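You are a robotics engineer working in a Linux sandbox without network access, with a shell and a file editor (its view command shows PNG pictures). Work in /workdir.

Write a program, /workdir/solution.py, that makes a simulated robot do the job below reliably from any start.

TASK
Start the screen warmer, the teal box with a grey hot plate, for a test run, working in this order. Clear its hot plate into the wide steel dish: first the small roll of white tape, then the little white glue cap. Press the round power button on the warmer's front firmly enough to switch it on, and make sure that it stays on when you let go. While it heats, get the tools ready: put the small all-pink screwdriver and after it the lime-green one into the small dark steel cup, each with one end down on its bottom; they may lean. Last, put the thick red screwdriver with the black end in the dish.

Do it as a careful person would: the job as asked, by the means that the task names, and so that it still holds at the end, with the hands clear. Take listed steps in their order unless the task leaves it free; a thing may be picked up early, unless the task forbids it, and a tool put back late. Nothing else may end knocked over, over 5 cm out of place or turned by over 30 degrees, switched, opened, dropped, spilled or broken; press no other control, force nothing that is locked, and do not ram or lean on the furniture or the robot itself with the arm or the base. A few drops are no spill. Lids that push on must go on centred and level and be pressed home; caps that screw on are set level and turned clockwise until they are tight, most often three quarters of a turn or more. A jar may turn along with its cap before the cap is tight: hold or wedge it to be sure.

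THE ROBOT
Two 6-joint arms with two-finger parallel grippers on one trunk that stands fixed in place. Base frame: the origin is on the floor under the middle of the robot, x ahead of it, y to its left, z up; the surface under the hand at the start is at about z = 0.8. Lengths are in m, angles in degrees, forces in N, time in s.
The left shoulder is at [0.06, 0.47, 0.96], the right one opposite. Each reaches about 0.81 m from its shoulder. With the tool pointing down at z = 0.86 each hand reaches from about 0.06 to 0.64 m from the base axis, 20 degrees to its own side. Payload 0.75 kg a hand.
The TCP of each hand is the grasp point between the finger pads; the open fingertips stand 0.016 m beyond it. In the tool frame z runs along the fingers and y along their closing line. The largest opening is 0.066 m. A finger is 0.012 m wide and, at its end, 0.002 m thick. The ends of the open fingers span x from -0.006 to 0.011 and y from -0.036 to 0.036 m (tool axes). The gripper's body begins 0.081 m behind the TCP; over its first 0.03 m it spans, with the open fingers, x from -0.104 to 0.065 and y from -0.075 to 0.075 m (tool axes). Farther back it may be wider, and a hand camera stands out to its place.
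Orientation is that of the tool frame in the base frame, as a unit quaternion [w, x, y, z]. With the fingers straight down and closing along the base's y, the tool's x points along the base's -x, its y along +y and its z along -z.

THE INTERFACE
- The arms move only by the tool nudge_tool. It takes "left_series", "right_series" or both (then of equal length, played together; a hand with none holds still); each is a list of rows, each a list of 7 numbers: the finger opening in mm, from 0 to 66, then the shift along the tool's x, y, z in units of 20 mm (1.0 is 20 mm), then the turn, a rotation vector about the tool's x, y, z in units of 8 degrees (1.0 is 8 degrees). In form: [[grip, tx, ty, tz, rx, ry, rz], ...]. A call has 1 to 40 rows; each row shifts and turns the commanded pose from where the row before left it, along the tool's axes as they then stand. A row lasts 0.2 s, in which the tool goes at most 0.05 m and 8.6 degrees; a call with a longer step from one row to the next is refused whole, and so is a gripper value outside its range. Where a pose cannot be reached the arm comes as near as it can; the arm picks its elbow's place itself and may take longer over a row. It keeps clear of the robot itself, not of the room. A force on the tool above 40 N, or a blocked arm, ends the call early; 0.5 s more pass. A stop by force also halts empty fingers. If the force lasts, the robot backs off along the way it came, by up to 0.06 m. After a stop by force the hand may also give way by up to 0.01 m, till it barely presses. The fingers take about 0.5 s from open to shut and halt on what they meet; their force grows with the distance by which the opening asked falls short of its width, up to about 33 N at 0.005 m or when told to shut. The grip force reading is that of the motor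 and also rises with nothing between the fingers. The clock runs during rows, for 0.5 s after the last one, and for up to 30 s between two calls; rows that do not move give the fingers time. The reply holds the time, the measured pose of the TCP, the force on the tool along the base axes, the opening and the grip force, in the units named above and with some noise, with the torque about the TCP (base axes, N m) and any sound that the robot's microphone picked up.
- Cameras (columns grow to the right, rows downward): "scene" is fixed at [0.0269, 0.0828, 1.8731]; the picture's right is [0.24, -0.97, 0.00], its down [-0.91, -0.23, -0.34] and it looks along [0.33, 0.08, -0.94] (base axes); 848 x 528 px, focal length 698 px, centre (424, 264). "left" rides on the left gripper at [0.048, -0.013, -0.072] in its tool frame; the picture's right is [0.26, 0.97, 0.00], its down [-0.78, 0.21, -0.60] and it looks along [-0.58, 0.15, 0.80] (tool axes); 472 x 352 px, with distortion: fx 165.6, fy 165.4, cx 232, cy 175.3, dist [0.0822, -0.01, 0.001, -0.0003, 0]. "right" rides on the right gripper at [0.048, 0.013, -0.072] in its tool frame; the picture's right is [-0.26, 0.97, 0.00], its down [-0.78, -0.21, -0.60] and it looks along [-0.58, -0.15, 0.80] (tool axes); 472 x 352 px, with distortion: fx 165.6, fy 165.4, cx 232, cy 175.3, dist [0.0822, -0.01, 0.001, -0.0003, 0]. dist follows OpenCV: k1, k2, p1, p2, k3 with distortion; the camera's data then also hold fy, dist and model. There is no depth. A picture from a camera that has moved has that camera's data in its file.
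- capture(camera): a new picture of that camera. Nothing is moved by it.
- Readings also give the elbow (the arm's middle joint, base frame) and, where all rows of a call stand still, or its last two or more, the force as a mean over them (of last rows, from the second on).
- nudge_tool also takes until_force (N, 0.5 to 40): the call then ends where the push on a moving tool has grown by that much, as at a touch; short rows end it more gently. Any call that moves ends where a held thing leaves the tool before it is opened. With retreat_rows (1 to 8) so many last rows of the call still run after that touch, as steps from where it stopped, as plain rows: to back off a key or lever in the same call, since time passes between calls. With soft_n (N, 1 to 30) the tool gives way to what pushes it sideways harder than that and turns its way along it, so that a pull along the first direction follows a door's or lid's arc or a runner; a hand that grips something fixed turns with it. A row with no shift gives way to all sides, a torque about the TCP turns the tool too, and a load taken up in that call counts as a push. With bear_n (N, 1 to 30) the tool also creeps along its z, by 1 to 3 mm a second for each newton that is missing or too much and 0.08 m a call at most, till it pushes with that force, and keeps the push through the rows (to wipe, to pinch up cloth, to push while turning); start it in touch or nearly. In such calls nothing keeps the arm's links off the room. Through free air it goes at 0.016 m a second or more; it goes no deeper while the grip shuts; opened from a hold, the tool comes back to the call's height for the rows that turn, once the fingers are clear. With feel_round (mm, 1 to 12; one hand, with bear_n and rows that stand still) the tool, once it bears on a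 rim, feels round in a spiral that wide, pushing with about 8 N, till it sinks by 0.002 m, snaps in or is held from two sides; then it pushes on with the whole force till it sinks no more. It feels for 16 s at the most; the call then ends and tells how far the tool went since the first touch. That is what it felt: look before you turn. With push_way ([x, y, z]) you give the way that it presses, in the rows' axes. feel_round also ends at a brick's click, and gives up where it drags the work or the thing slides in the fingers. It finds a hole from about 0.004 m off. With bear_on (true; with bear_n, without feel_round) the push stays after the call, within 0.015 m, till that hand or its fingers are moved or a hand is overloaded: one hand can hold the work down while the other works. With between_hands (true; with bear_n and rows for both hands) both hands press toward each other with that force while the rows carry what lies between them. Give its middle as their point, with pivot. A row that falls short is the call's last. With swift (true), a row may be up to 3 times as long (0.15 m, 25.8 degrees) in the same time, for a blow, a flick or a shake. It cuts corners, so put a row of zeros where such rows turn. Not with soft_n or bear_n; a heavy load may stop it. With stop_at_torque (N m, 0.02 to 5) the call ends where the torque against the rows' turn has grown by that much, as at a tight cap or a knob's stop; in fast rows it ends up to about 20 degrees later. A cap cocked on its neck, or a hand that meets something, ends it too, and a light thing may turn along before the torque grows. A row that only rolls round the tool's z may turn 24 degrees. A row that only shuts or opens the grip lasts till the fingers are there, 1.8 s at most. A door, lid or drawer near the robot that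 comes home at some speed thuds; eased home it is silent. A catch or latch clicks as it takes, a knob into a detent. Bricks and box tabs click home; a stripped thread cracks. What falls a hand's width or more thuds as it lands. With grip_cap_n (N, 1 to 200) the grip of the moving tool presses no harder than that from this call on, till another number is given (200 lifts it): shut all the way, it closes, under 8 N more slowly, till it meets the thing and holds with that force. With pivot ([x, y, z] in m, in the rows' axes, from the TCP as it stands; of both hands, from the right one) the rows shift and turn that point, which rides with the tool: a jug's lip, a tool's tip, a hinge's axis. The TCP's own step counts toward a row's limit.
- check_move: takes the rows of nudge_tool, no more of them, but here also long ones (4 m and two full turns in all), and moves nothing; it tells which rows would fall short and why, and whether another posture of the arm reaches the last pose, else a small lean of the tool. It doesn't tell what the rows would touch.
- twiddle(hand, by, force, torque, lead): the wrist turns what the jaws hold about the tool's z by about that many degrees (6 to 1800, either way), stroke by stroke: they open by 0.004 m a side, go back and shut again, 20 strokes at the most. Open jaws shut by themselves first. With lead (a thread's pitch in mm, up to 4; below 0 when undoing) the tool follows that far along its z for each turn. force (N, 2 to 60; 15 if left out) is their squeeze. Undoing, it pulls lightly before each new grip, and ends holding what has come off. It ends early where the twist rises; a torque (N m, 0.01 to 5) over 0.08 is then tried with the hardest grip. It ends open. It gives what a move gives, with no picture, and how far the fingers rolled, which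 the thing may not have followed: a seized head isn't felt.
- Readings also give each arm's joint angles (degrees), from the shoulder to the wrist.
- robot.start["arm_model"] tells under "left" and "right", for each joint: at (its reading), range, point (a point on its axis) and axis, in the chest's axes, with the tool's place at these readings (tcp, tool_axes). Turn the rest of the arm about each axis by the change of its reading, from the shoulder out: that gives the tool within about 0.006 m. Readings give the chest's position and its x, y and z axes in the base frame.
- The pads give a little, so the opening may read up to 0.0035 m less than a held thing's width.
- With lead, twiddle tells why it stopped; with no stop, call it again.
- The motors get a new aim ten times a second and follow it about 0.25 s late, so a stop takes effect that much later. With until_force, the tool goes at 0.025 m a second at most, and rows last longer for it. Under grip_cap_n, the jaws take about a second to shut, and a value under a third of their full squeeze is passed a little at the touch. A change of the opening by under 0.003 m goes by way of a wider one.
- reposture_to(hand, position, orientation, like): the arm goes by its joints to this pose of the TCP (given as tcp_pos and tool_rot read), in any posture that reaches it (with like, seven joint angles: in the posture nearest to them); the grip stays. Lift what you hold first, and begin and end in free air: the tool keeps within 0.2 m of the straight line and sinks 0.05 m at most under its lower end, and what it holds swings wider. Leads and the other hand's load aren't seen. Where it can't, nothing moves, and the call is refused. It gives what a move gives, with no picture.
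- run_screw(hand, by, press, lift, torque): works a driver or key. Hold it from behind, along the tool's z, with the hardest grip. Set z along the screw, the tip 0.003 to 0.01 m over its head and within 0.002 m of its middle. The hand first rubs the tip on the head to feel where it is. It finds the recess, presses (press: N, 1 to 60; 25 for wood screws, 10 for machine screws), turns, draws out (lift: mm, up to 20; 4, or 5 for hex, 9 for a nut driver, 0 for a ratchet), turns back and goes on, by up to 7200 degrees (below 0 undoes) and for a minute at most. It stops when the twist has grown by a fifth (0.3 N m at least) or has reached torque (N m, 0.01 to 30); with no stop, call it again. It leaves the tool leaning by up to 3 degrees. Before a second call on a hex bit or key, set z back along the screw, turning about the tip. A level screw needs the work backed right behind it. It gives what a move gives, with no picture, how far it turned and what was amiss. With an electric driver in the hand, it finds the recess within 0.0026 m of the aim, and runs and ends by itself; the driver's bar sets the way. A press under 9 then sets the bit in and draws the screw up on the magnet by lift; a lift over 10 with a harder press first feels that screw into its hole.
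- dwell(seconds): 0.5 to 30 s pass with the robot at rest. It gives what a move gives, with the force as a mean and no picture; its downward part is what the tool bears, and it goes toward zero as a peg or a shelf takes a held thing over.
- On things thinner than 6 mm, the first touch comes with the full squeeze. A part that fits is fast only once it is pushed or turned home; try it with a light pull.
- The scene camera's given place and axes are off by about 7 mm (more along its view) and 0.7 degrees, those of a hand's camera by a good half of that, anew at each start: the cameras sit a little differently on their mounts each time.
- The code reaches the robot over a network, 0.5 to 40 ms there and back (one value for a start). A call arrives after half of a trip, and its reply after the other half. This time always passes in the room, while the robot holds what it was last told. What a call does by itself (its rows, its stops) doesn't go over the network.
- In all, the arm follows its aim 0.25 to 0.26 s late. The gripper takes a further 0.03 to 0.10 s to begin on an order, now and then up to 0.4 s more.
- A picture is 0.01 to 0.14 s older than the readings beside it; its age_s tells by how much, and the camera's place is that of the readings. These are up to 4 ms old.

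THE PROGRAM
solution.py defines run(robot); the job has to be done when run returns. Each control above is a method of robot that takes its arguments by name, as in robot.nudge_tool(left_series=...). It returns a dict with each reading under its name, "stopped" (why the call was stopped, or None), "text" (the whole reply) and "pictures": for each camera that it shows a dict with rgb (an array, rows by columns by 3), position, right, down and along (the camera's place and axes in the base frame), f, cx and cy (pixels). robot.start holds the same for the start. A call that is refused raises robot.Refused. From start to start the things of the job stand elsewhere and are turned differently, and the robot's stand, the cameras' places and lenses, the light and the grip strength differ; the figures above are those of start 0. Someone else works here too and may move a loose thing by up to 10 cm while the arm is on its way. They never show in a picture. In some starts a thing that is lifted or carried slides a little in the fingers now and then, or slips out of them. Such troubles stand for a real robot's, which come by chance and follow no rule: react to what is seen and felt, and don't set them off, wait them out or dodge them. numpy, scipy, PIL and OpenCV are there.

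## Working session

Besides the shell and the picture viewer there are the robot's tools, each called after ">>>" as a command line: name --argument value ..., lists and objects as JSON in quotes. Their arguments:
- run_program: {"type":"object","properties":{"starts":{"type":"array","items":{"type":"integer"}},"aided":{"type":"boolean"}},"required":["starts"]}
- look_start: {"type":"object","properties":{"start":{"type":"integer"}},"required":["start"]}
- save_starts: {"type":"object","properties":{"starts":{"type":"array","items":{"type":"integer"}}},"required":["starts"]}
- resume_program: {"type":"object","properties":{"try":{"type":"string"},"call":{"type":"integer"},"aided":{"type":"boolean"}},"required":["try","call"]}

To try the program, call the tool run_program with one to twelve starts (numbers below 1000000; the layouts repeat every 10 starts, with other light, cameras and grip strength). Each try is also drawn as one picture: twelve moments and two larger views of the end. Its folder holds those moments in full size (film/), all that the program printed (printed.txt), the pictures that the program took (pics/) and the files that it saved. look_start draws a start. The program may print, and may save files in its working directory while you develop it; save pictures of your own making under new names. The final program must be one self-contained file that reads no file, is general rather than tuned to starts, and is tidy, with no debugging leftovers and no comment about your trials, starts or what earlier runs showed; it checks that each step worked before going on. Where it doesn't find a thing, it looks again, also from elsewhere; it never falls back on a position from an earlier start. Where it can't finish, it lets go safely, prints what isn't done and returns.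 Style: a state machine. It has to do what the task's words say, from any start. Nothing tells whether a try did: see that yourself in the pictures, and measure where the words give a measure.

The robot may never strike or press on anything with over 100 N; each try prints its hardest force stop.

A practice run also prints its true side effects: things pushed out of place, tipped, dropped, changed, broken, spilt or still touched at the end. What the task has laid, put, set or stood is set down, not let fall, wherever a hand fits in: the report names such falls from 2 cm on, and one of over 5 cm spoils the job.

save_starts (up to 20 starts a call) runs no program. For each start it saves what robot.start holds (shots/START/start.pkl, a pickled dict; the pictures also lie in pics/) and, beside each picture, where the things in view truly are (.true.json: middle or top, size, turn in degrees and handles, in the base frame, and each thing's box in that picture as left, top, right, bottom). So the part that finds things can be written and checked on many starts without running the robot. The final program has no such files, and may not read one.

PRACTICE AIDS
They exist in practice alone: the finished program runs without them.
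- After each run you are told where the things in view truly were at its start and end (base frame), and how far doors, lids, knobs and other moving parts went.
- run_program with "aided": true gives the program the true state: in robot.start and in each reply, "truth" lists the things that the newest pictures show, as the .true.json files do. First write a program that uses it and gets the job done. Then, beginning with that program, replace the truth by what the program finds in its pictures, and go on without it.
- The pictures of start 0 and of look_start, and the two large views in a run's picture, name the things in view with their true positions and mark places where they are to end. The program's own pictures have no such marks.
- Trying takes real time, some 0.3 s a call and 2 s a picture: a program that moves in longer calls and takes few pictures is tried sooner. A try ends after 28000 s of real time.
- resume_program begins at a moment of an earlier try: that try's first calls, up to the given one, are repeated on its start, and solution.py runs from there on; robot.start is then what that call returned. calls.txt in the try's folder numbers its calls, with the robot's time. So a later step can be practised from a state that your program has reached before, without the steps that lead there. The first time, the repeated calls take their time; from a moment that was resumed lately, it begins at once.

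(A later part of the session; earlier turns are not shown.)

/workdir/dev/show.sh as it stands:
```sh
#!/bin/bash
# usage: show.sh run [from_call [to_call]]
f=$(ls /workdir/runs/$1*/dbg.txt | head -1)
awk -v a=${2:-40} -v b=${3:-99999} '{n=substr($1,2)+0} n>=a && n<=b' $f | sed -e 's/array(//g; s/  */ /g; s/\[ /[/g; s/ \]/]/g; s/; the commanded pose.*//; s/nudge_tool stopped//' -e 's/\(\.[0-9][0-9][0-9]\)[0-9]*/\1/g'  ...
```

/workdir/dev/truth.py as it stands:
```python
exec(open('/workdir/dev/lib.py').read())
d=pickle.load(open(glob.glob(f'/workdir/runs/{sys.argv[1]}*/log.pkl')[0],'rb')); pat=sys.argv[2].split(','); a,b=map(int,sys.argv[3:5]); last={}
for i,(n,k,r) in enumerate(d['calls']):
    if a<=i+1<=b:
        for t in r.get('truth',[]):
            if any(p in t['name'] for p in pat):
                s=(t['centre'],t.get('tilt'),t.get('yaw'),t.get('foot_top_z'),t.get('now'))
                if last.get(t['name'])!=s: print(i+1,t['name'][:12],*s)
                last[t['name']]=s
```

```bash
cd /workdir; dev/show.sh 013_start6 165 200 'moved|viewpoint|gone|step|NEXT| 0.0 None|push' | cut -c1-150; echo; dev/show.sh 013_start8 165 275 'viewpoint|gone|NEXT| 0.0 None|push' | cut -c1-150
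```

```text
[165 378s] gripped 0.010 0.012 23.0
[166 380s] ===== CARRY pink screwdriver
[167 380s] load pink screwdriver 0.66 0.010 [-3.429 -0.934 -0.713 0. -3.989 -0.028] 57
[170 384s] follow steel cup 0.56 [-0.288 -1.314 0.] [58]
[170 384s] ===== PUT pink screwdriver
[170 384s] replan 0.43 [-16.525 0.189 14.794 34.656 -0.005]
[172 388s] load pink screwdriver 0.57 0.010 [-2.165 0.169 2.868 0. -1.340 -0.635] 60
[182 403s] ===== CHECK pink screwdriver
[189 414s] match steel cup on None 0.48 ([0.341, 0.088, 0.823]), [0., 0., 1.])) [62, 63, 64]
[189 414s] in place steel cup 0.49 [1.078 -0.010 -1.888]
[189 414s] match pink screwdriver on steel cup 0.59 ([0.358, 0.091, 0.844]), [0.63, 0.22, 0.75])) [62, 63]
[189 414s] CHECK pink screwdriver True True
[190 414s] ===== FIND lime-green screwdriver
[197 440s] match lime-green screwdriver on None 0.54 ([0.379, 0.234, 0.803]), [-0.8 , -0.6 , 0.03])) [66, 67, 68]
[197 440s] in place lime-green screwdriver 0.58 [0.290 -1.5 -5.080]
[197 440s] ===== PICK lime-green screwdriver
[197 440s] plans [7.96 7.98]
[197 440s] SETBACK no hand can take the lime-green screwdriver to the steel cup
[197 440s] ===== RECOVER lime-green screwdriver

[165 382s] follow steel cup 0.64 [0.120 -0.929 0.] [58]
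[165 382s] ===== PUT pink screwdriver
[165 382s] replan 1.39 [-16.339 -11.938 35.881 42.218 -0.064]
[167 395s] moved right [0.415 0.145 0.943] [0.919 0.670 7.131 0.57 -0.732 0.373]
[168 395s] load pink screwdriver 0.58 0.010 [0.382 -0.181 -0.649 0. -1.262 -0.232] 60
[168 395s] replan 1.9 [-16.654 -12.967 37.352 44.193 -0.378]
[169 398s] moved right [0.416 0.147 0.941] [1.144 -0.890 0.462 0.143 0.014 -0.406]
[170 398s] load pink screwdriver 0.58 0.010 [-0.122 -0.207 -0.494 0. -1.399 -0.262] 61
[170 398s] replan 2.52 [-17.261 -13.011 37.131 45.359 -0.601]
[171 401s] moved right [0.417 0.147 0.940] [0.236 -0.201 -0.569 -0.027 -0.160 0.006]
[172 401s] load pink screwdriver 0.58 0.010 [0.095 -0.229 0.63 -0. 0.364 -0.531] 62
[174 403s] step [-0.797 1.127 3.345] [2. 5.8 -0.8]
[175 404s] step [-0.539 0.227 0.422] [-2.9 -10.9 -4.7]
[176 406s] step [-1.108 -0.643 -4.954] [1.4 5.8 4.9]
[177 407s] step [1.163 -0.07 0.553] [1.2 6.4 3.4]
[178 410s] step [-0.960 -0.559 -2.970] [2.9 8.6 4.7]
[181 415s] ===== CHECK pink screwdriver
[182 418s] moved right [0.317 0.102 0.885] [0.111 1.334 -2.283 0.152 0.254 0.003]
[187 431s] moved right [0.400 0.056 0.881] [-0.937 -1.332 -3.301 -0.313 0.595 0.096]
[189 431s] match steel cup on None 0.53 ([0.385, 0.125, 0.824]), [0., 0., 1.])) [64, 65, 66]
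[189 431s] in place steel cup 0.53 [0.348 1.169 -0.225]
[189 431s] match pink screwdriver on steel cup 0.51 ([0.400, 0.134, 0.847]), [-0.57, -0.44, -0.7])) [64, 65]
[189 431s] CHECK pink screwdriver True True
[190 431s] match pink screwdriver on steel cup 0.4 ([0.383, 0.127, 0.859]), [0.08, 0.22, 0.97])) [67]
[190 431s] in place pink screwdriver 0.22 [0.022 -0.724 0.698]
[190 431s] ===== FIND lime-green screwdriver
[192 445s] moved right [0.311 0.147 0.935] [0.664 1.907 4.552 0.629 -0.360 0.521]
[195 458s] moved right [0.379 0.114 0.952] [0.363 0.621 1.955 0.274 0.190 0.016]
[197 458s] match lime-green screwdriver on None 0.54 ([0.379, 0.233 , 0.806]), [-0.81, -0.58, 0.04])) [68, 69, 70]
[197 458s] in place lime-green screwdriver 0.57 [-0.329 0.077 -1.952]
[197 458s] ===== PICK lime-green screwdriver
[197 458s] plans [2.87 2.76]
[197 458s] grasp [32.976 41.595 -0.769] place [3.336 16.675 -67.152 31.569 2.710]
[198 475s] moved right [0.161 -0.687 1.08] [-1.925 -2.505 -3.978 -0.131 2.315 -0.445]
[199 483s] moved left [0.318 0.187 0.855] [2.527 5.83 1.979 -0.309 1.178 0.935]
[202 488s] step [0.109 0.781 2.101] [4.9 -16.1 -7.]
[203 488s] follow lime-green screwdriver 0.5 [4.138 4.025 0.] [71]
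[204 490s] step [0.448 0.742 -3.158] [0.5 -3.9 5.8]
[205 490s] follow lime-green screwdriver 0.46 [1.922 2.019 0.] [72]
[206 492s] step [-1.014 -0.835 -0.939] [1.1 -4.6 4.6]
[207 494s] step [1.928 2.232 -2.272] [-5.9 -6. 11.4]
[208 495s] step [1.698 2.408 -2.164] [-7.3 -6.7 16.8]
[210 498s] gripped 0.009 0.013 23.7
[211 500s] ===== CARRY lime-green screwdriver
[212 500s] load lime-green screwdriver 0.23 0.009 [-1.535 0.372 -3.060 0. -2.647 0.498] 73
[213 503s] moved left [0.386 0.192 0.928] [0.957 -0.909 -0.321 0.084 0.442 -0.430]
[215 503s] follow steel cup 0.52 [0.255 0.455 0.] [74]
[215 503s] ===== PUT lime-green screwdriver
[215 503s] replan 2.46 [3.975 16.911 -70.295 32.297 2.259]
[216 510s] moved left [0.398 0.087 0.962] [-1.256 -0.084 0.183 -0.086 -0.148 -0.157]
[217 510s] load lime-green screwdriver 0.21 0.009 [-0.799 -0.150 -1.937 -0. -0.662 -0.031] 76
[219 513s] step [-0.902 0.022 -1.533] [2.1 -2.8 5.8]
[220 515s] step [0.508 -0.081 -1.153] [3.7 -5.3 8.6]
[221 518s] step [-0.294 4.666 -8.239] [4.6 -7.6 14.1]
[224 524s] ===== CHECK lime-green screwdriver
[225 527s] moved left [0.383 0.194 0.881] [-1.229 0.662 -5.744 0.363 0.986 -0.006]
[230 541s] moved left [0.318 0.110 0.881] [-0.564 -1.019 4.355 -0.993 -0.361 -0.252]
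[232 541s] match steel cup on None 0.34 ([0.393, 0.119, 0.823]), [0., 0., 1.])) [78, 79, 80]
[232 541s] in place steel cup 0.3 [7.615 -6.275 -1.276]
[232 541s] match pink screwdriver on steel cup 0.49 ([0.409, 0.124, 0.845]), [0.58, 0.35, 0.74])) [78, 79]
[232 541s] in place pink screwdriver 0.24 [5.247 1.542 3.910]
[232 541s] CHECK pink screwdriver True True
[232 541s] match lime-green screwdriver on steel cup 0.53 ([0.396, 0.095, 0.856]), [0.25, -0.56, 0.79])) [78, 79]
[232 541s] CHECK lime-green screwdriver True False
[232 541s] SETBACK the lime-green screwdriver is not seen resting in the steel cup
[232 541s] ===== RECOVER lime-green screwdriver
[238 549s] match pink screwdriver on steel cup 0.4 ([0.417, 0.129, 0.852]), [0.31, 0.29, 0.91])) [81]
[238 549s] in place pink screwdriver 0.33 [0.106 1.821 -0.188]
[238 549s] ===== FIND lime-green screwdriver
[239 554s] moved left [0.398 0.124 0.963] [-0.469 1.641 -3.780 0.291 0.480 -0.215]
[241 559s] moved left [0.367 0.092 0.962] [-0.427 -0.903 0.399 -0.161 -0.107 -0.032]
[243 559s] match lime-green screwdriver on steel cup 0.49 ([0.397, 0.094, 0.854]), [0.37, -0.56, 0.74])) [82, 83, 84]
[243 559s] in place lime-green screwdriver 0.57 [0.441 0.489 -0.176]
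[243 559s] ===== PICK lime-green screwdriver
[243 559s] plans [0.5 0.5 1.42 1.43]
[243 559s] grasp [19.608 41.025 -2.632] place [-16.181 4.172 -50.100 30.517 -4.006]
[244 579s] moved left [0.408 0.079 0.931] [0.589 0.507 0.254 0.237 -0.219 0.180]
[247 583s] follow lime-green screwdriver 0.61 [0.404 -0.653 0.] [85]
[248 585s] step [-0.555 0.484 0.813] [4.4 -2.8 6.7]
[249 585s] follow lime-green screwdriver 0.62 [-0.158 0.388 0.] [86]
[250 587s] step [-0.497 -0.951 0.795] [4.9 -4.3 5.1]
[251 589s] step [-0.330 -0.849 -1.388] [2.3 -1. 4.8]
[253 591s] gripped 0.011 0.013 23.1
[254 594s] ===== CARRY lime-green screwdriver
[255 594s] load lime-green screwdriver 0.62 0.011 [1.621 1.300 -1.320 -0. -6.386 0.964] 87
[256 600s] moved left [0.322 0.177 0.893] [-0.067 -2.529 -3.621 -0.092 0.656 -0.198]
[258 600s] follow steel cup 0.55 [-0.553 -0.554 0.] [88]
[258 600s] ===== PUT lime-green screwdriver
[258 600s] replan 0.49 [-16.031 4.107 -50.158 30.135 -2.803]
[259 608s] moved left [0.419 0.085 0.948] [2.951 3.217 4.317 0.282 -0.643 0.714]
[260 608s] load lime-green screwdriver 0.65 0.011 [1.451 0.120 1.022 0. -3.264 0.129] 90
[262 610s] step [-0.024 0.051 0.423] [-19.1 18.6 -6.8]
[263 613s] step [-0.411 0.017 2.045] [17.8 -16.6 -0.3]
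[264 614s] step [0.422 0.692 1.188] [15.2 -15.3 -3.2]
[265 616s] step [-0.322 -1.252 -1.071] [15.7 -14. 0.8]
[266 618s] step [-2.218 0.148 -3.509] [4.2 -3.8 4.9]
[269 623s] ===== CHECK lime-green screwdriver
[270 629s] moved left [0.388 0.188 0.882] [-0.153 -1.528 -3.949 -0.045 0.759 -0.355]
[274 637s] moved left [0.370 0.115 0.917] [0.911 -2.071 4.332 -0.709 -0.509 0.374]
```

```bash
cd /workdir && python3 dev/truth.py 013_start8 "green screw,pink screw,rinse cup" 160 275; for s in 6 8 9; do python3 dev/truth.py 013_start$s "glue cap" 100 400 | tail -1; done
```

```text
160 pink screwdr [0.499, -0.231, 0.806] 91 76.0 [0.799, 0.813] None
160 steel rinse  [0.383, 0.126, 0.826] 0 -5.0 [0.8, 0.852] None
160 green screwd [0.383, 0.239, 0.807] 93 -144.0 [0.798, 0.816] None
161 pink screwdr [0.498, -0.232, 0.829] 91 112.0 [0.823, 0.836] None
163 pink screwdr [0.338, 0.045, 0.873] 123 99.0 [0.84, 0.906] None
166 pink screwdr [0.407, 0.132, 0.917] 114 35.0 [0.888, 0.945] None
167 pink screwdr [0.415, 0.148, 0.913] 148 36.0 [0.867, 0.96] None
169 pink screwdr [0.416, 0.151, 0.918] 148 37.0 [0.872, 0.964] None
171 pink screwdr [0.418, 0.151, 0.918] 149 36.0 [0.872, 0.964] None
174 pink screwdr [0.412, 0.144, 0.885] 148 36.0 [0.839, 0.932] None
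175 pink screwdr [0.412, 0.145, 0.888] 148 36.0 [0.842, 0.934] None
176 pink screwdr [0.406, 0.141, 0.868] 149 36.0 [0.822, 0.915] None
177 pink screwdr [0.404, 0.141, 0.863] 148 37.0 [0.816, 0.909] None
178 pink screwdr [0.402, 0.138, 0.848] 149 36.0 [0.802, 0.895] None
178 steel rinse  [0.384, 0.127, 0.827] 1 -5.0 [0.799, 0.854] None
179 pink screwdr [0.401, 0.137, 0.848] 148 36.0 [0.802, 0.894] None
179 steel rinse  [0.384, 0.127, 0.826] 1 -5.0 [0.8, 0.853] None
180 pink screwdr [0.393, 0.132, 0.842] 138 33.0 [0.8, 0.884] None
180 steel rinse  [0.384, 0.126, 0.826] 0 -5.0 [0.8, 0.852] None
210 green screwd [0.386, 0.241, 0.807] 93 -148.0 [0.798, 0.816] None
211 green screwd [0.385, 0.243, 0.834] 92 -173.0 [0.826, 0.843] None
213 green screwd [0.411, 0.189, 0.899] 123 169.0 [0.865, 0.934] None
215 green screwd [0.411, 0.189, 0.9] 123 169.0 [0.865, 0.934] None
216 green screwd [0.395, 0.102, 0.924] 146 -66.0 [0.875, 0.973] None
219 green screwd [0.397, 0.108, 0.897] 147 -67.0 [0.848, 0.946] None
220 pink screwdr [0.396, 0.128, 0.842] 138 35.0 [0.8, 0.884] None
220 steel rinse  [0.385, 0.126, 0.826] 0 -4.0 [0.8, 0.852] None
220 green screwd [0.397, 0.115, 0.871] 146 -66.0 [0.822, 0.92] None
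221 pink screwdr [0.402, 0.124, 0.842] 138 29.0 [0.8, 0.884] None
221 steel rinse  [0.39, 0.123, 0.826] 0 -5.0 [0.8, 0.852] None
221 green screwd [0.397, 0.116, 0.862] 142 -65.0 [0.815, 0.909] None
222 pink screwdr [0.402, 0.124, 0.842] 138 27.0 [0.8, 0.884] None
222 green screwd [0.397, 0.116, 0.862] 142 -66.0 [0.815, 0.909] None
223 pink screwdr [0.403, 0.123, 0.842] 138 39.0 [0.8, 0.884] None
223 steel rinse  [0.391, 0.12, 0.826] 0 -4.0 [0.8, 0.852] None
223 green screwd [0.392, 0.102, 0.851] 135 0.0 [0.806, 0.895] None
253 pink screwdr [0.406, 0.124, 0.843] 139 20.0 [0.8, 0.886] None
253 green screwd [0.394, 0.103, 0.851] 134 -2.0 [0.807, 0.896] None
254 green screwd [0.394, 0.102, 0.882] 134 -2.0 [0.838, 0.927] None
256 green screwd [0.326, 0.147, 0.885] 103 177.0 [0.865, 0.906] None
259 green screwd [0.403, 0.098, 0.914] 142 3.0 [0.866, 0.962] None
262 green screwd [0.407, 0.1, 0.919] 138 5.0 [0.873, 0.966] None
263 green screwd [0.401, 0.102, 0.889] 139 5.0 [0.842, 0.935] None
264 green screwd [0.4, 0.101, 0.889] 139 5.0 [0.843, 0.936] None
265 green screwd [0.395, 0.104, 0.866] 139 5.0 [0.82, 0.913] None
266 green screwd [0.393, 0.104, 0.85] 139 5.0 [0.803, 0.897] None
267 pink screwdr [0.405, 0.124, 0.843] 139 20.0 [0.8, 0.886] None
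267 green screwd [0.393, 0.104, 0.849] 139 5.0 [0.802, 0.896] None
268 pink screwdr [0.405, 0.123, 0.843] 139 26.0 [0.8, 0.885] None
268 steel rinse  [0.391, 0.121, 0.826] 0 -4.0 [0.8, 0.852] None
268 green screwd [0.393, 0.105, 0.846] 140 -9.0 [0.799, 0.893] None
117 glue cap [0.627, 0.007, 0.825] 0 129.0 [0.814, 0.836] None
113 glue cap [0.624, 0.007, 0.825] 0 94.0 [0.814, 0.836] None
131 glue cap [0.629, -0.001, 0.825] 0 128.0 [0.814, 0.836] None
```

```bash
cd /workdir && ls && ls dev dev/src && wc -l dev/src/* && cat dev/build.sh
```

```text
__pycache__
dev
pics
runs
shots
solution.py
start0
view
dev:
base.py
build.sh
e1.py
e2.py
e3.py
e4.py
evalcal.py
fitplay.py
fric.py
inhand.py
lag.py
lib.py
meas.py
mont.py
plot.py
pt.py
rec.py
sfm.pkl
sfm.py
sfm1.py
sfm2.pkl
sfm2.py
sfm3.py
sfm4.py
show.sh
src
sub.py
sum.sh
t1.py
t2.py
t3.py
t4.py
tab.py
tplan.py
truth.py

dev/src:
01_head.py
02_geom.py
03_view.py
04_calib.py
05_arm.py
06_shapes.py
07_see.py
08_plan.py
09_scout.py
10_job.py
    56 dev/src/01_head.py
   187 dev/src/02_geom.py
   121 dev/src/03_view.py
   178 dev/src/04_calib.py
   217 dev/src/05_arm.py
   267 dev/src/06_shapes.py
   379 dev/src/07_see.py
   346 dev/src/08_plan.py
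   205 dev/src/09_scout.py
   267 dev/src/10_job.py
  2223 total
#!/bin/bash
# usage: build.sh final | build.sh dev [experiment.py]
cd /workdir
if [ "$1" = final ]; then cat dev/src/*.py > solution.py
else cat dev/src/*.py $2 dev/rec.py > solution.py; fi
python3 -m py_compile solution.py && wc -l solution.py
```

```bash
cd /workdir && cat dev/src/01_head.py dev/src/02_geom.py dev/src/03_view.py
```

```text
"""Starts the screen warmer for a test run and gets the tools ready.

The robot first calibrates its arms and cameras from pictures of the bench. A state
machine then takes the steps in their order: each step looks for what it needs, plans
the reach, acts, and checks the outcome in new pictures before the next one begins.

Lengths are in m and angles in radians, unless a name or a comment says otherwise.
Poses are 4 x 4 matrices in the base frame.
"""

import collections
import copy
import enum
import functools
import itertools
from dataclasses import dataclass

import cv2
import numpy as np
from scipy import ndimage, sparse
from scipy.sparse.csgraph import connected_components
from scipy.spatial.distance import cdist
from scipy.spatial.transform import Rotation

MM = 0.001
DEG = np.pi / 180
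UP = np.array([0.0, 0.0, 1.0])
SIDES = ("left", "right")

NOMINAL_TABLE_Z = 0.8
ROW_TIME = 0.2
FINGERTIP = 0.016
TIP = np.array([4 * MM, 0, FINGERTIP])
FULL_OPENING = 0.066
# With a straighter elbow than this, the joints' friction reads as a large force on the tool.
EASY_BEND = 42 * DEG
# A finger's cross-sections: tool z, extent along tool x, thickness outward from the pad.
FINGER_SECTIONS = (
    (FINGERTIP, (0.000, 0.008), 0.002),
    (-0.025, (-0.019, 0.015), 0.018),
    (-0.046, (-0.028, 0.026), 0.024),
    (-0.078, (-0.025, 0.019), 0.024),
)
# The rest of the hand as boxes in the tool frame: rail, camera, bracket and wrist.
HAND_BOXES = (
    ((-0.023, 0.020), (-0.076, 0.076), (-0.100, -0.078)),
    ((0.045, 0.066), (-0.028, 0.028), (-0.095, -0.072)),
    ((-0.115, -0.070), (-0.025, 0.025), (-0.135, -0.095)),
    ((-0.040, 0.040), (-0.040, 0.040), (-0.220, -0.100)),
)


class Setback(Exception):
    """A step did not work out this time; it may be tried again."""


# ---------------------------------------------------------------------------- geometry


def unit(v):
    v = np.asarray(v, float)
    return v / np.maximum(np.linalg.norm(v, axis=-1, keepdims=True), 1e-12)


def level(heading):
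    """The horizontal unit vector with this heading."""
    heading = np.asarray(heading, float)
    return np.stack([np.cos(heading), np.sin(heading), np.zeros_like(heading)], axis=-1)


def heading_of(v):
    return np.arctan2(v[..., 1], v[..., 0])


def wrapped(angle):
    return (angle + np.pi) % (2 * np.pi) - np.pi


def rotation(vector):
    vector = np.asarray(vector, float)
    matrix = Rotation.from_rotvec(vector.reshape(-1, 3)).as_matrix()
    return matrix.reshape(vector.shape[:-1] + (3, 3))


def rotation_vector(matrix):
    return Rotation.from_matrix(matrix).as_rotvec()


def make_pose(position, axes):
    position, axes = np.asarray(position, float), np.asarray(axes, float)
    pose = np.zeros(np.broadcast_shapes(position.shape[:-1], axes.shape[:-2]) + (4, 4))
    pose[..., :3, :3] = axes
    pose[..., :3, 3] = position
    pose[..., 3, 3] = 1
    return pose


def shifted(pose, shift):
    return make_pose(pose[..., :3, 3] + shift, pose[..., :3, :3])


def nudged(pose, change):
    """The pose after a shift and a turn about its own origin, both in base axes."""
    axes = rotation(change[..., 3:]) @ pose[..., :3, :3]
    return make_pose(pose[..., :3, 3] + change[..., :3], axes)


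def difference(pose, origin):
    """The change that nudged() needs to get from origin to pose."""
    turn = rotation_vector(pose[:3, :3] @ origin[:3, :3].T)
    return np.r_[pose[:3, 3] - origin[:3, 3], turn]


def carry(pose, points):
    """Points given in a pose's own frame, in the frame that the pose is given in."""
    return points @ np.swapaxes(pose[..., :3, :3], -1, -2) + pose[..., None, :3, 3]


def tool_axes(heading, tilt):
    """Fingers that close horizontally and lean from straight down toward the heading.

    The hand camera sits on the side away from the heading and looks toward it.
    """
    heading, tilt = np.broadcast_arrays(heading, tilt)
    z = level(heading) * np.sin(tilt)[..., None] - UP * np.cos(tilt)[..., None]
    y = level(heading + np.pi / 2)
    return np.stack([np.cross(y, z), y, z], axis=-1)


def axis_axes(heading, lean):
    """Axes whose z leans from straight up toward the heading; their y is horizontal."""
    return tool_axes(heading, np.pi - np.asarray(lean, float))


def lean_of(pose):
    return np.arccos(np.clip(pose[..., 2, 2], -1, 1))


def grid(*values):
    """Every combination of the values, as one array for each argument."""
    return [a.ravel() for a in np.meshgrid(*values, indexing="ij")]


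def span(half_width, step):
    count = int(round(half_width / step))
    return np.arange(-count, count + 1) * step


def maximise(score, start, spread, rounds, count=100):
    """Climbs from the start by drawing trials around the best ones of the round before."""
    random = np.random.default_rng(0)
    best = mean = np.asarray(start, float)
    covariance = np.diag(np.broadcast_to(spread, best.shape) ** 2.0)
    for _ in range(rounds):
        trials = np.vstack([best, random.multivariate_normal(mean, covariance, count)])
        scores = score(trials)
        elite = trials[np.argsort(-scores)[: count // 8]]
        steps = elite - mean
        covariance = 0.3 * covariance + 0.7 * steps.T @ steps / len(steps)
        best, mean = elite[0], elite.mean(axis=0)
    return best, scores.max()


class Chain:
    """Kinematics of one arm: waist, shoulder, elbow and a spherical wrist."""

    def __init__(self, model, chest):
        self.used = [i for i, (low, high) in enumerate(model["range"]) if high > low]
        self.limits = np.take(model["range"], self.used, axis=0) * DEG
        self.axes = unit(np.take(model["axis"], self.used, axis=0)) @ chest[:3, :3].T
        self.points = carry(chest, np.take(model["point"], self.used, axis=0))
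        axes = Rotation.from_matrix(np.transpose(model["tool_axes"])).as_matrix()
        self.tool = chest @ make_pose(model["tcp"], axes)
        self.tool, self.axes, self.points = self.frames(-self.angles(model["at"]))
        self.shoulder = self.points[1]
        self.ahead = np.cross(self.axes[1], UP)
        links = np.diff(self.points[[1, 2, 4]], axis=0)
        self.link_lengths = np.linalg.norm(links, axis=1)
        self.link_pitches = np.arctan2(links @ self.ahead, links[:, 2])
        # The stretched elbow and the straight wrist count as limits too.
        self.limits[[2, 4], 0] = self.link_pitches[0] - self.link_pitches[1], 0

    def angles(self, reading):
        return np.take(reading, self.used) * DEG

    def frames(self, joints):
        """The tool's pose, and each joint's axis and a point on it."""
        link = np.broadcast_to(np.eye(4), joints.shape[:-1] + (4, 4))
        axes, points = [], []
        for i, (axis, point) in enumerate(zip(self.axes, self.points)):
            axes.append(link[..., :3, :3] @ axis)
            points.append(link[..., :3, :3] @ point + link[..., :3, 3])
            turn = rotation(joints[..., i, None] * axis)
            link = link @ make_pose(point - turn @ point, turn)
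        return link @ self.tool, np.stack(axes, axis=-2), np.stack(points, axis=-2)

    def forward(self, joints):
        return self.frames(joints)[0]

    def reach(self, pose):
        """The line from the shoulder to the wrist."""
        return carry(pose @ np.linalg.inv(self.tool), self.points[4:5])[..., 0, :] - self.shoulder

    def drawn_in(self, pose, bend):
        """The pose, brought nearer on its level until the elbow has at least this bend."""
        reach, (a, b) = self.reach(pose), self.link_lengths
        most = np.sqrt(a * a + b * b + 2 * a * b * np.cos(bend) - reach[..., 2] ** 2)
        excess = np.maximum(np.linalg.norm(reach[..., :2], axis=-1) - most, 0)
        return shifted(pose, -excess[..., None] * level(heading_of(reach)))

    def bend(self, joints):
        return joints[..., 2] - self.limits[2, 0]

    def inverse(self, pose):
        """Joint angles with the elbow up; beyond its reach the elbow is overstretched."""
        motion, reach = pose @ np.linalg.inv(self.tool), self.reach(pose)
        a, b = self.link_lengths
        cosine = (np.sum(reach**2, axis=-1) - a * a - b * b) / (2 * a * b)
        bend = np.arccos(np.clip(cosine, -1, 1))
        pitch = np.arctan2(np.linalg.norm(reach[..., :2], axis=-1), reach[..., 2])
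        arm = [
            wrapped(heading_of(reach) - heading_of(self.ahead)) * self.axes[0, 2],
            pitch - np.arctan2(b * np.sin(bend), a + b * np.cos(bend)) - self.link_pitches[0],
            bend + self.limits[2, 0] - 2 * np.maximum(cosine - 1, 0),
        ]
        turned = np.eye(3)
        for angle, axis in zip(arm, self.axes):
            turned = turned @ rotation(angle[..., None] * axis)
        basis = np.column_stack([*self.axes[3:5], np.cross(*self.axes[3:5])])
        m = basis.T @ np.swapaxes(turned, -1, -2) @ motion[..., :3, :3] @ basis
        hand = [
            np.arctan2(m[..., 1, 0], -m[..., 2, 0]),
            np.arccos(np.clip(m[..., 0, 0], -1, 1)),
            np.arctan2(m[..., 0, 1], m[..., 0, 2]) * np.sign(self.axes[3] @ self.axes[5]),
        ]
        return np.stack(arm + hand, axis=-1)

    def margin(self, joints):
        """How far the joints keep off their limits; the singular ones count a third."""
        below = (joints - self.limits[:, 0]) / (1, 1, 3, 1, 3, 1)
        return np.minimum(below, self.limits[:, 1] - joints).min(axis=-1)


# ------------------------------------------------------------------------------- views


def finger_pieces(opening):
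    """The corners of the convex pieces that make up both fingers, in the tool frame."""
    half = opening / 2
    return [
        np.array([
            (x, sign * y, z)
            for z, xs, thickness in sections
            for x in xs
            for y in (half, half + thickness)
        ])
        for sign in (-1, 1)
        for sections in zip(FINGER_SECTIONS, FINGER_SECTIONS[1:])
    ]


def box_corners(box):
    return np.column_stack(grid(*box))


def lookup(image, pixels):
    """The image's values at these pixel places, and zero outside the picture."""
    flat = pixels.astype(np.float32).reshape(-1, 2)
    padded = np.pad(flat, ((0, 1024 - len(flat) % 1024), (0, 0))).reshape(-1, 1024, 2)
    values = cv2.remap(image, padded, None, cv2.INTER_LINEAR)
    values = values.reshape((-1,) + image.shape[2:])[: len(flat)]
    return values.reshape(pixels.shape[:-1] + image.shape[2:])


class View:
    """A picture with its lens, its camera's pose, and a mask of what the robot hides."""

    def __init__(self, camera, picture):
        self.camera = camera
        self.rgb = np.ascontiguousarray(picture["rgb"][..., :3])
        axes = np.column_stack([picture["right"], picture["down"], picture["along"]])
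        self.read_pose = make_pose(picture["position"], Rotation.from_matrix(axes).as_matrix())
        self.pose = self.read_pose
        self.focal = np.array([picture["f"], picture.get("fy", picture["f"])])
        self.centre = np.array([picture["cx"], picture["cy"]])
        self.distortion = np.asarray(picture.get("dist", np.zeros(5)), float)
        self.joints = None
        self.clear = np.ones(self.rgb.shape[:2], np.float32)

    @property
    def position(self):
        return self.pose[:3, 3]

    def project(self, points):
        """Pixel places of points; those behind or far beside the camera get -1000."""
        local = (points - self.position) @ self.pose[:3, :3]
        depth = np.maximum(local[..., 2], 1e-6)
        x, y = local[..., 0] / depth, local[..., 1] / depth
        k1, k2, p1, p2, _ = self.distortion
        r2 = x * x + y * y
        gain = 1 + r2 * (k1 + r2 * k2)
        u = x * gain + 2 * p1 * x * y + p2 * (r2 + 2 * x * x)
        v = y * gain + 2 * p2 * x * y + p1 * (r2 + 2 * y * y)
        pixels = np.stack([u, v], axis=-1) * self.focal + self.centre
        return np.where((r2 < 5)[..., None], pixels, -1000.0)

    def bearings(self, pixels):
        """Unit rays through pixels, in the camera's own axes."""
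        ideal = (np.reshape(pixels, (-1, 1, 2)) - self.centre) / self.focal
        criteria = (cv2.TERM_CRITERIA_COUNT, 20, 0)
        flat = cv2.undistortPointsIter(ideal, np.eye(3), self.distortion, None, None, criteria)
        return unit(np.column_stack([flat.reshape(-1, 2), np.ones(len(flat))]))

    def cast(self, pixels, height):
        """Where the rays through these pixels come down to this height."""
        rays = self.bearings(pixels) @ self.pose[:3, :3].T
        rays = rays[rays[:, 2] < -0.2]
        return self.position + rays * (height - self.position[2]) / rays[:, 2:]

    def pixel_size(self, points):
        """How long a stretch one pixel covers at these points."""
        return np.maximum((points - self.position) @ self.pose[:3, 2], 0.02) / self.focal[0]

    def sample(self, image, points):
        return lookup(image, self.project(points))

    def hide(self, corners, margin=0):
        """Masks the convex body with these corners."""
        share = np.linspace(0, 0.5, 12)[:, None, None, None]
        pixels = self.project(corners[:, None] * share + corners[None] * (1 - share))
        pixels = pixels[pixels[..., 0] > -1000]
        if len(pixels):
            hull = cv2.convexHull(np.round(pixels).astype(np.int32))
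            cv2.fillConvexPoly(self.clear, hull, 0)
            cv2.polylines(self.clear, [hull], True, 0, 2 * margin + 1)

    def without(self, bodies):
        """A copy of this view with more convex bodies masked."""
        view = copy.copy(self)
        view.clear = self.clear.copy()
        for corners in bodies:
            view.hide(corners, margin=1)
        return view


class Sheet:
    """A grid of points on a horizontal plane, onto which views are rectified."""

    def __init__(self, low, high, height, step):
        x, y = np.meshgrid(*(np.arange(low[i], high[i], step) for i in (0, 1)), indexing="ij")
        self.points = np.dstack([x, y, np.full_like(x, height)])
        self.step = step

    @classmethod
    def around(cls, centre, reach, height, step):
        return cls(centre[:2] - reach, centre[:2] + reach, height, step)

    def place(self, cells):
        """The points at (row, column) cells, which need not be whole numbers."""
        cells = np.asarray(cells, float)
        flat = np.concatenate([cells, np.zeros(cells.shape[:-1] + (1,))], axis=-1)
        return self.points[0, 0] + flat * self.step
```

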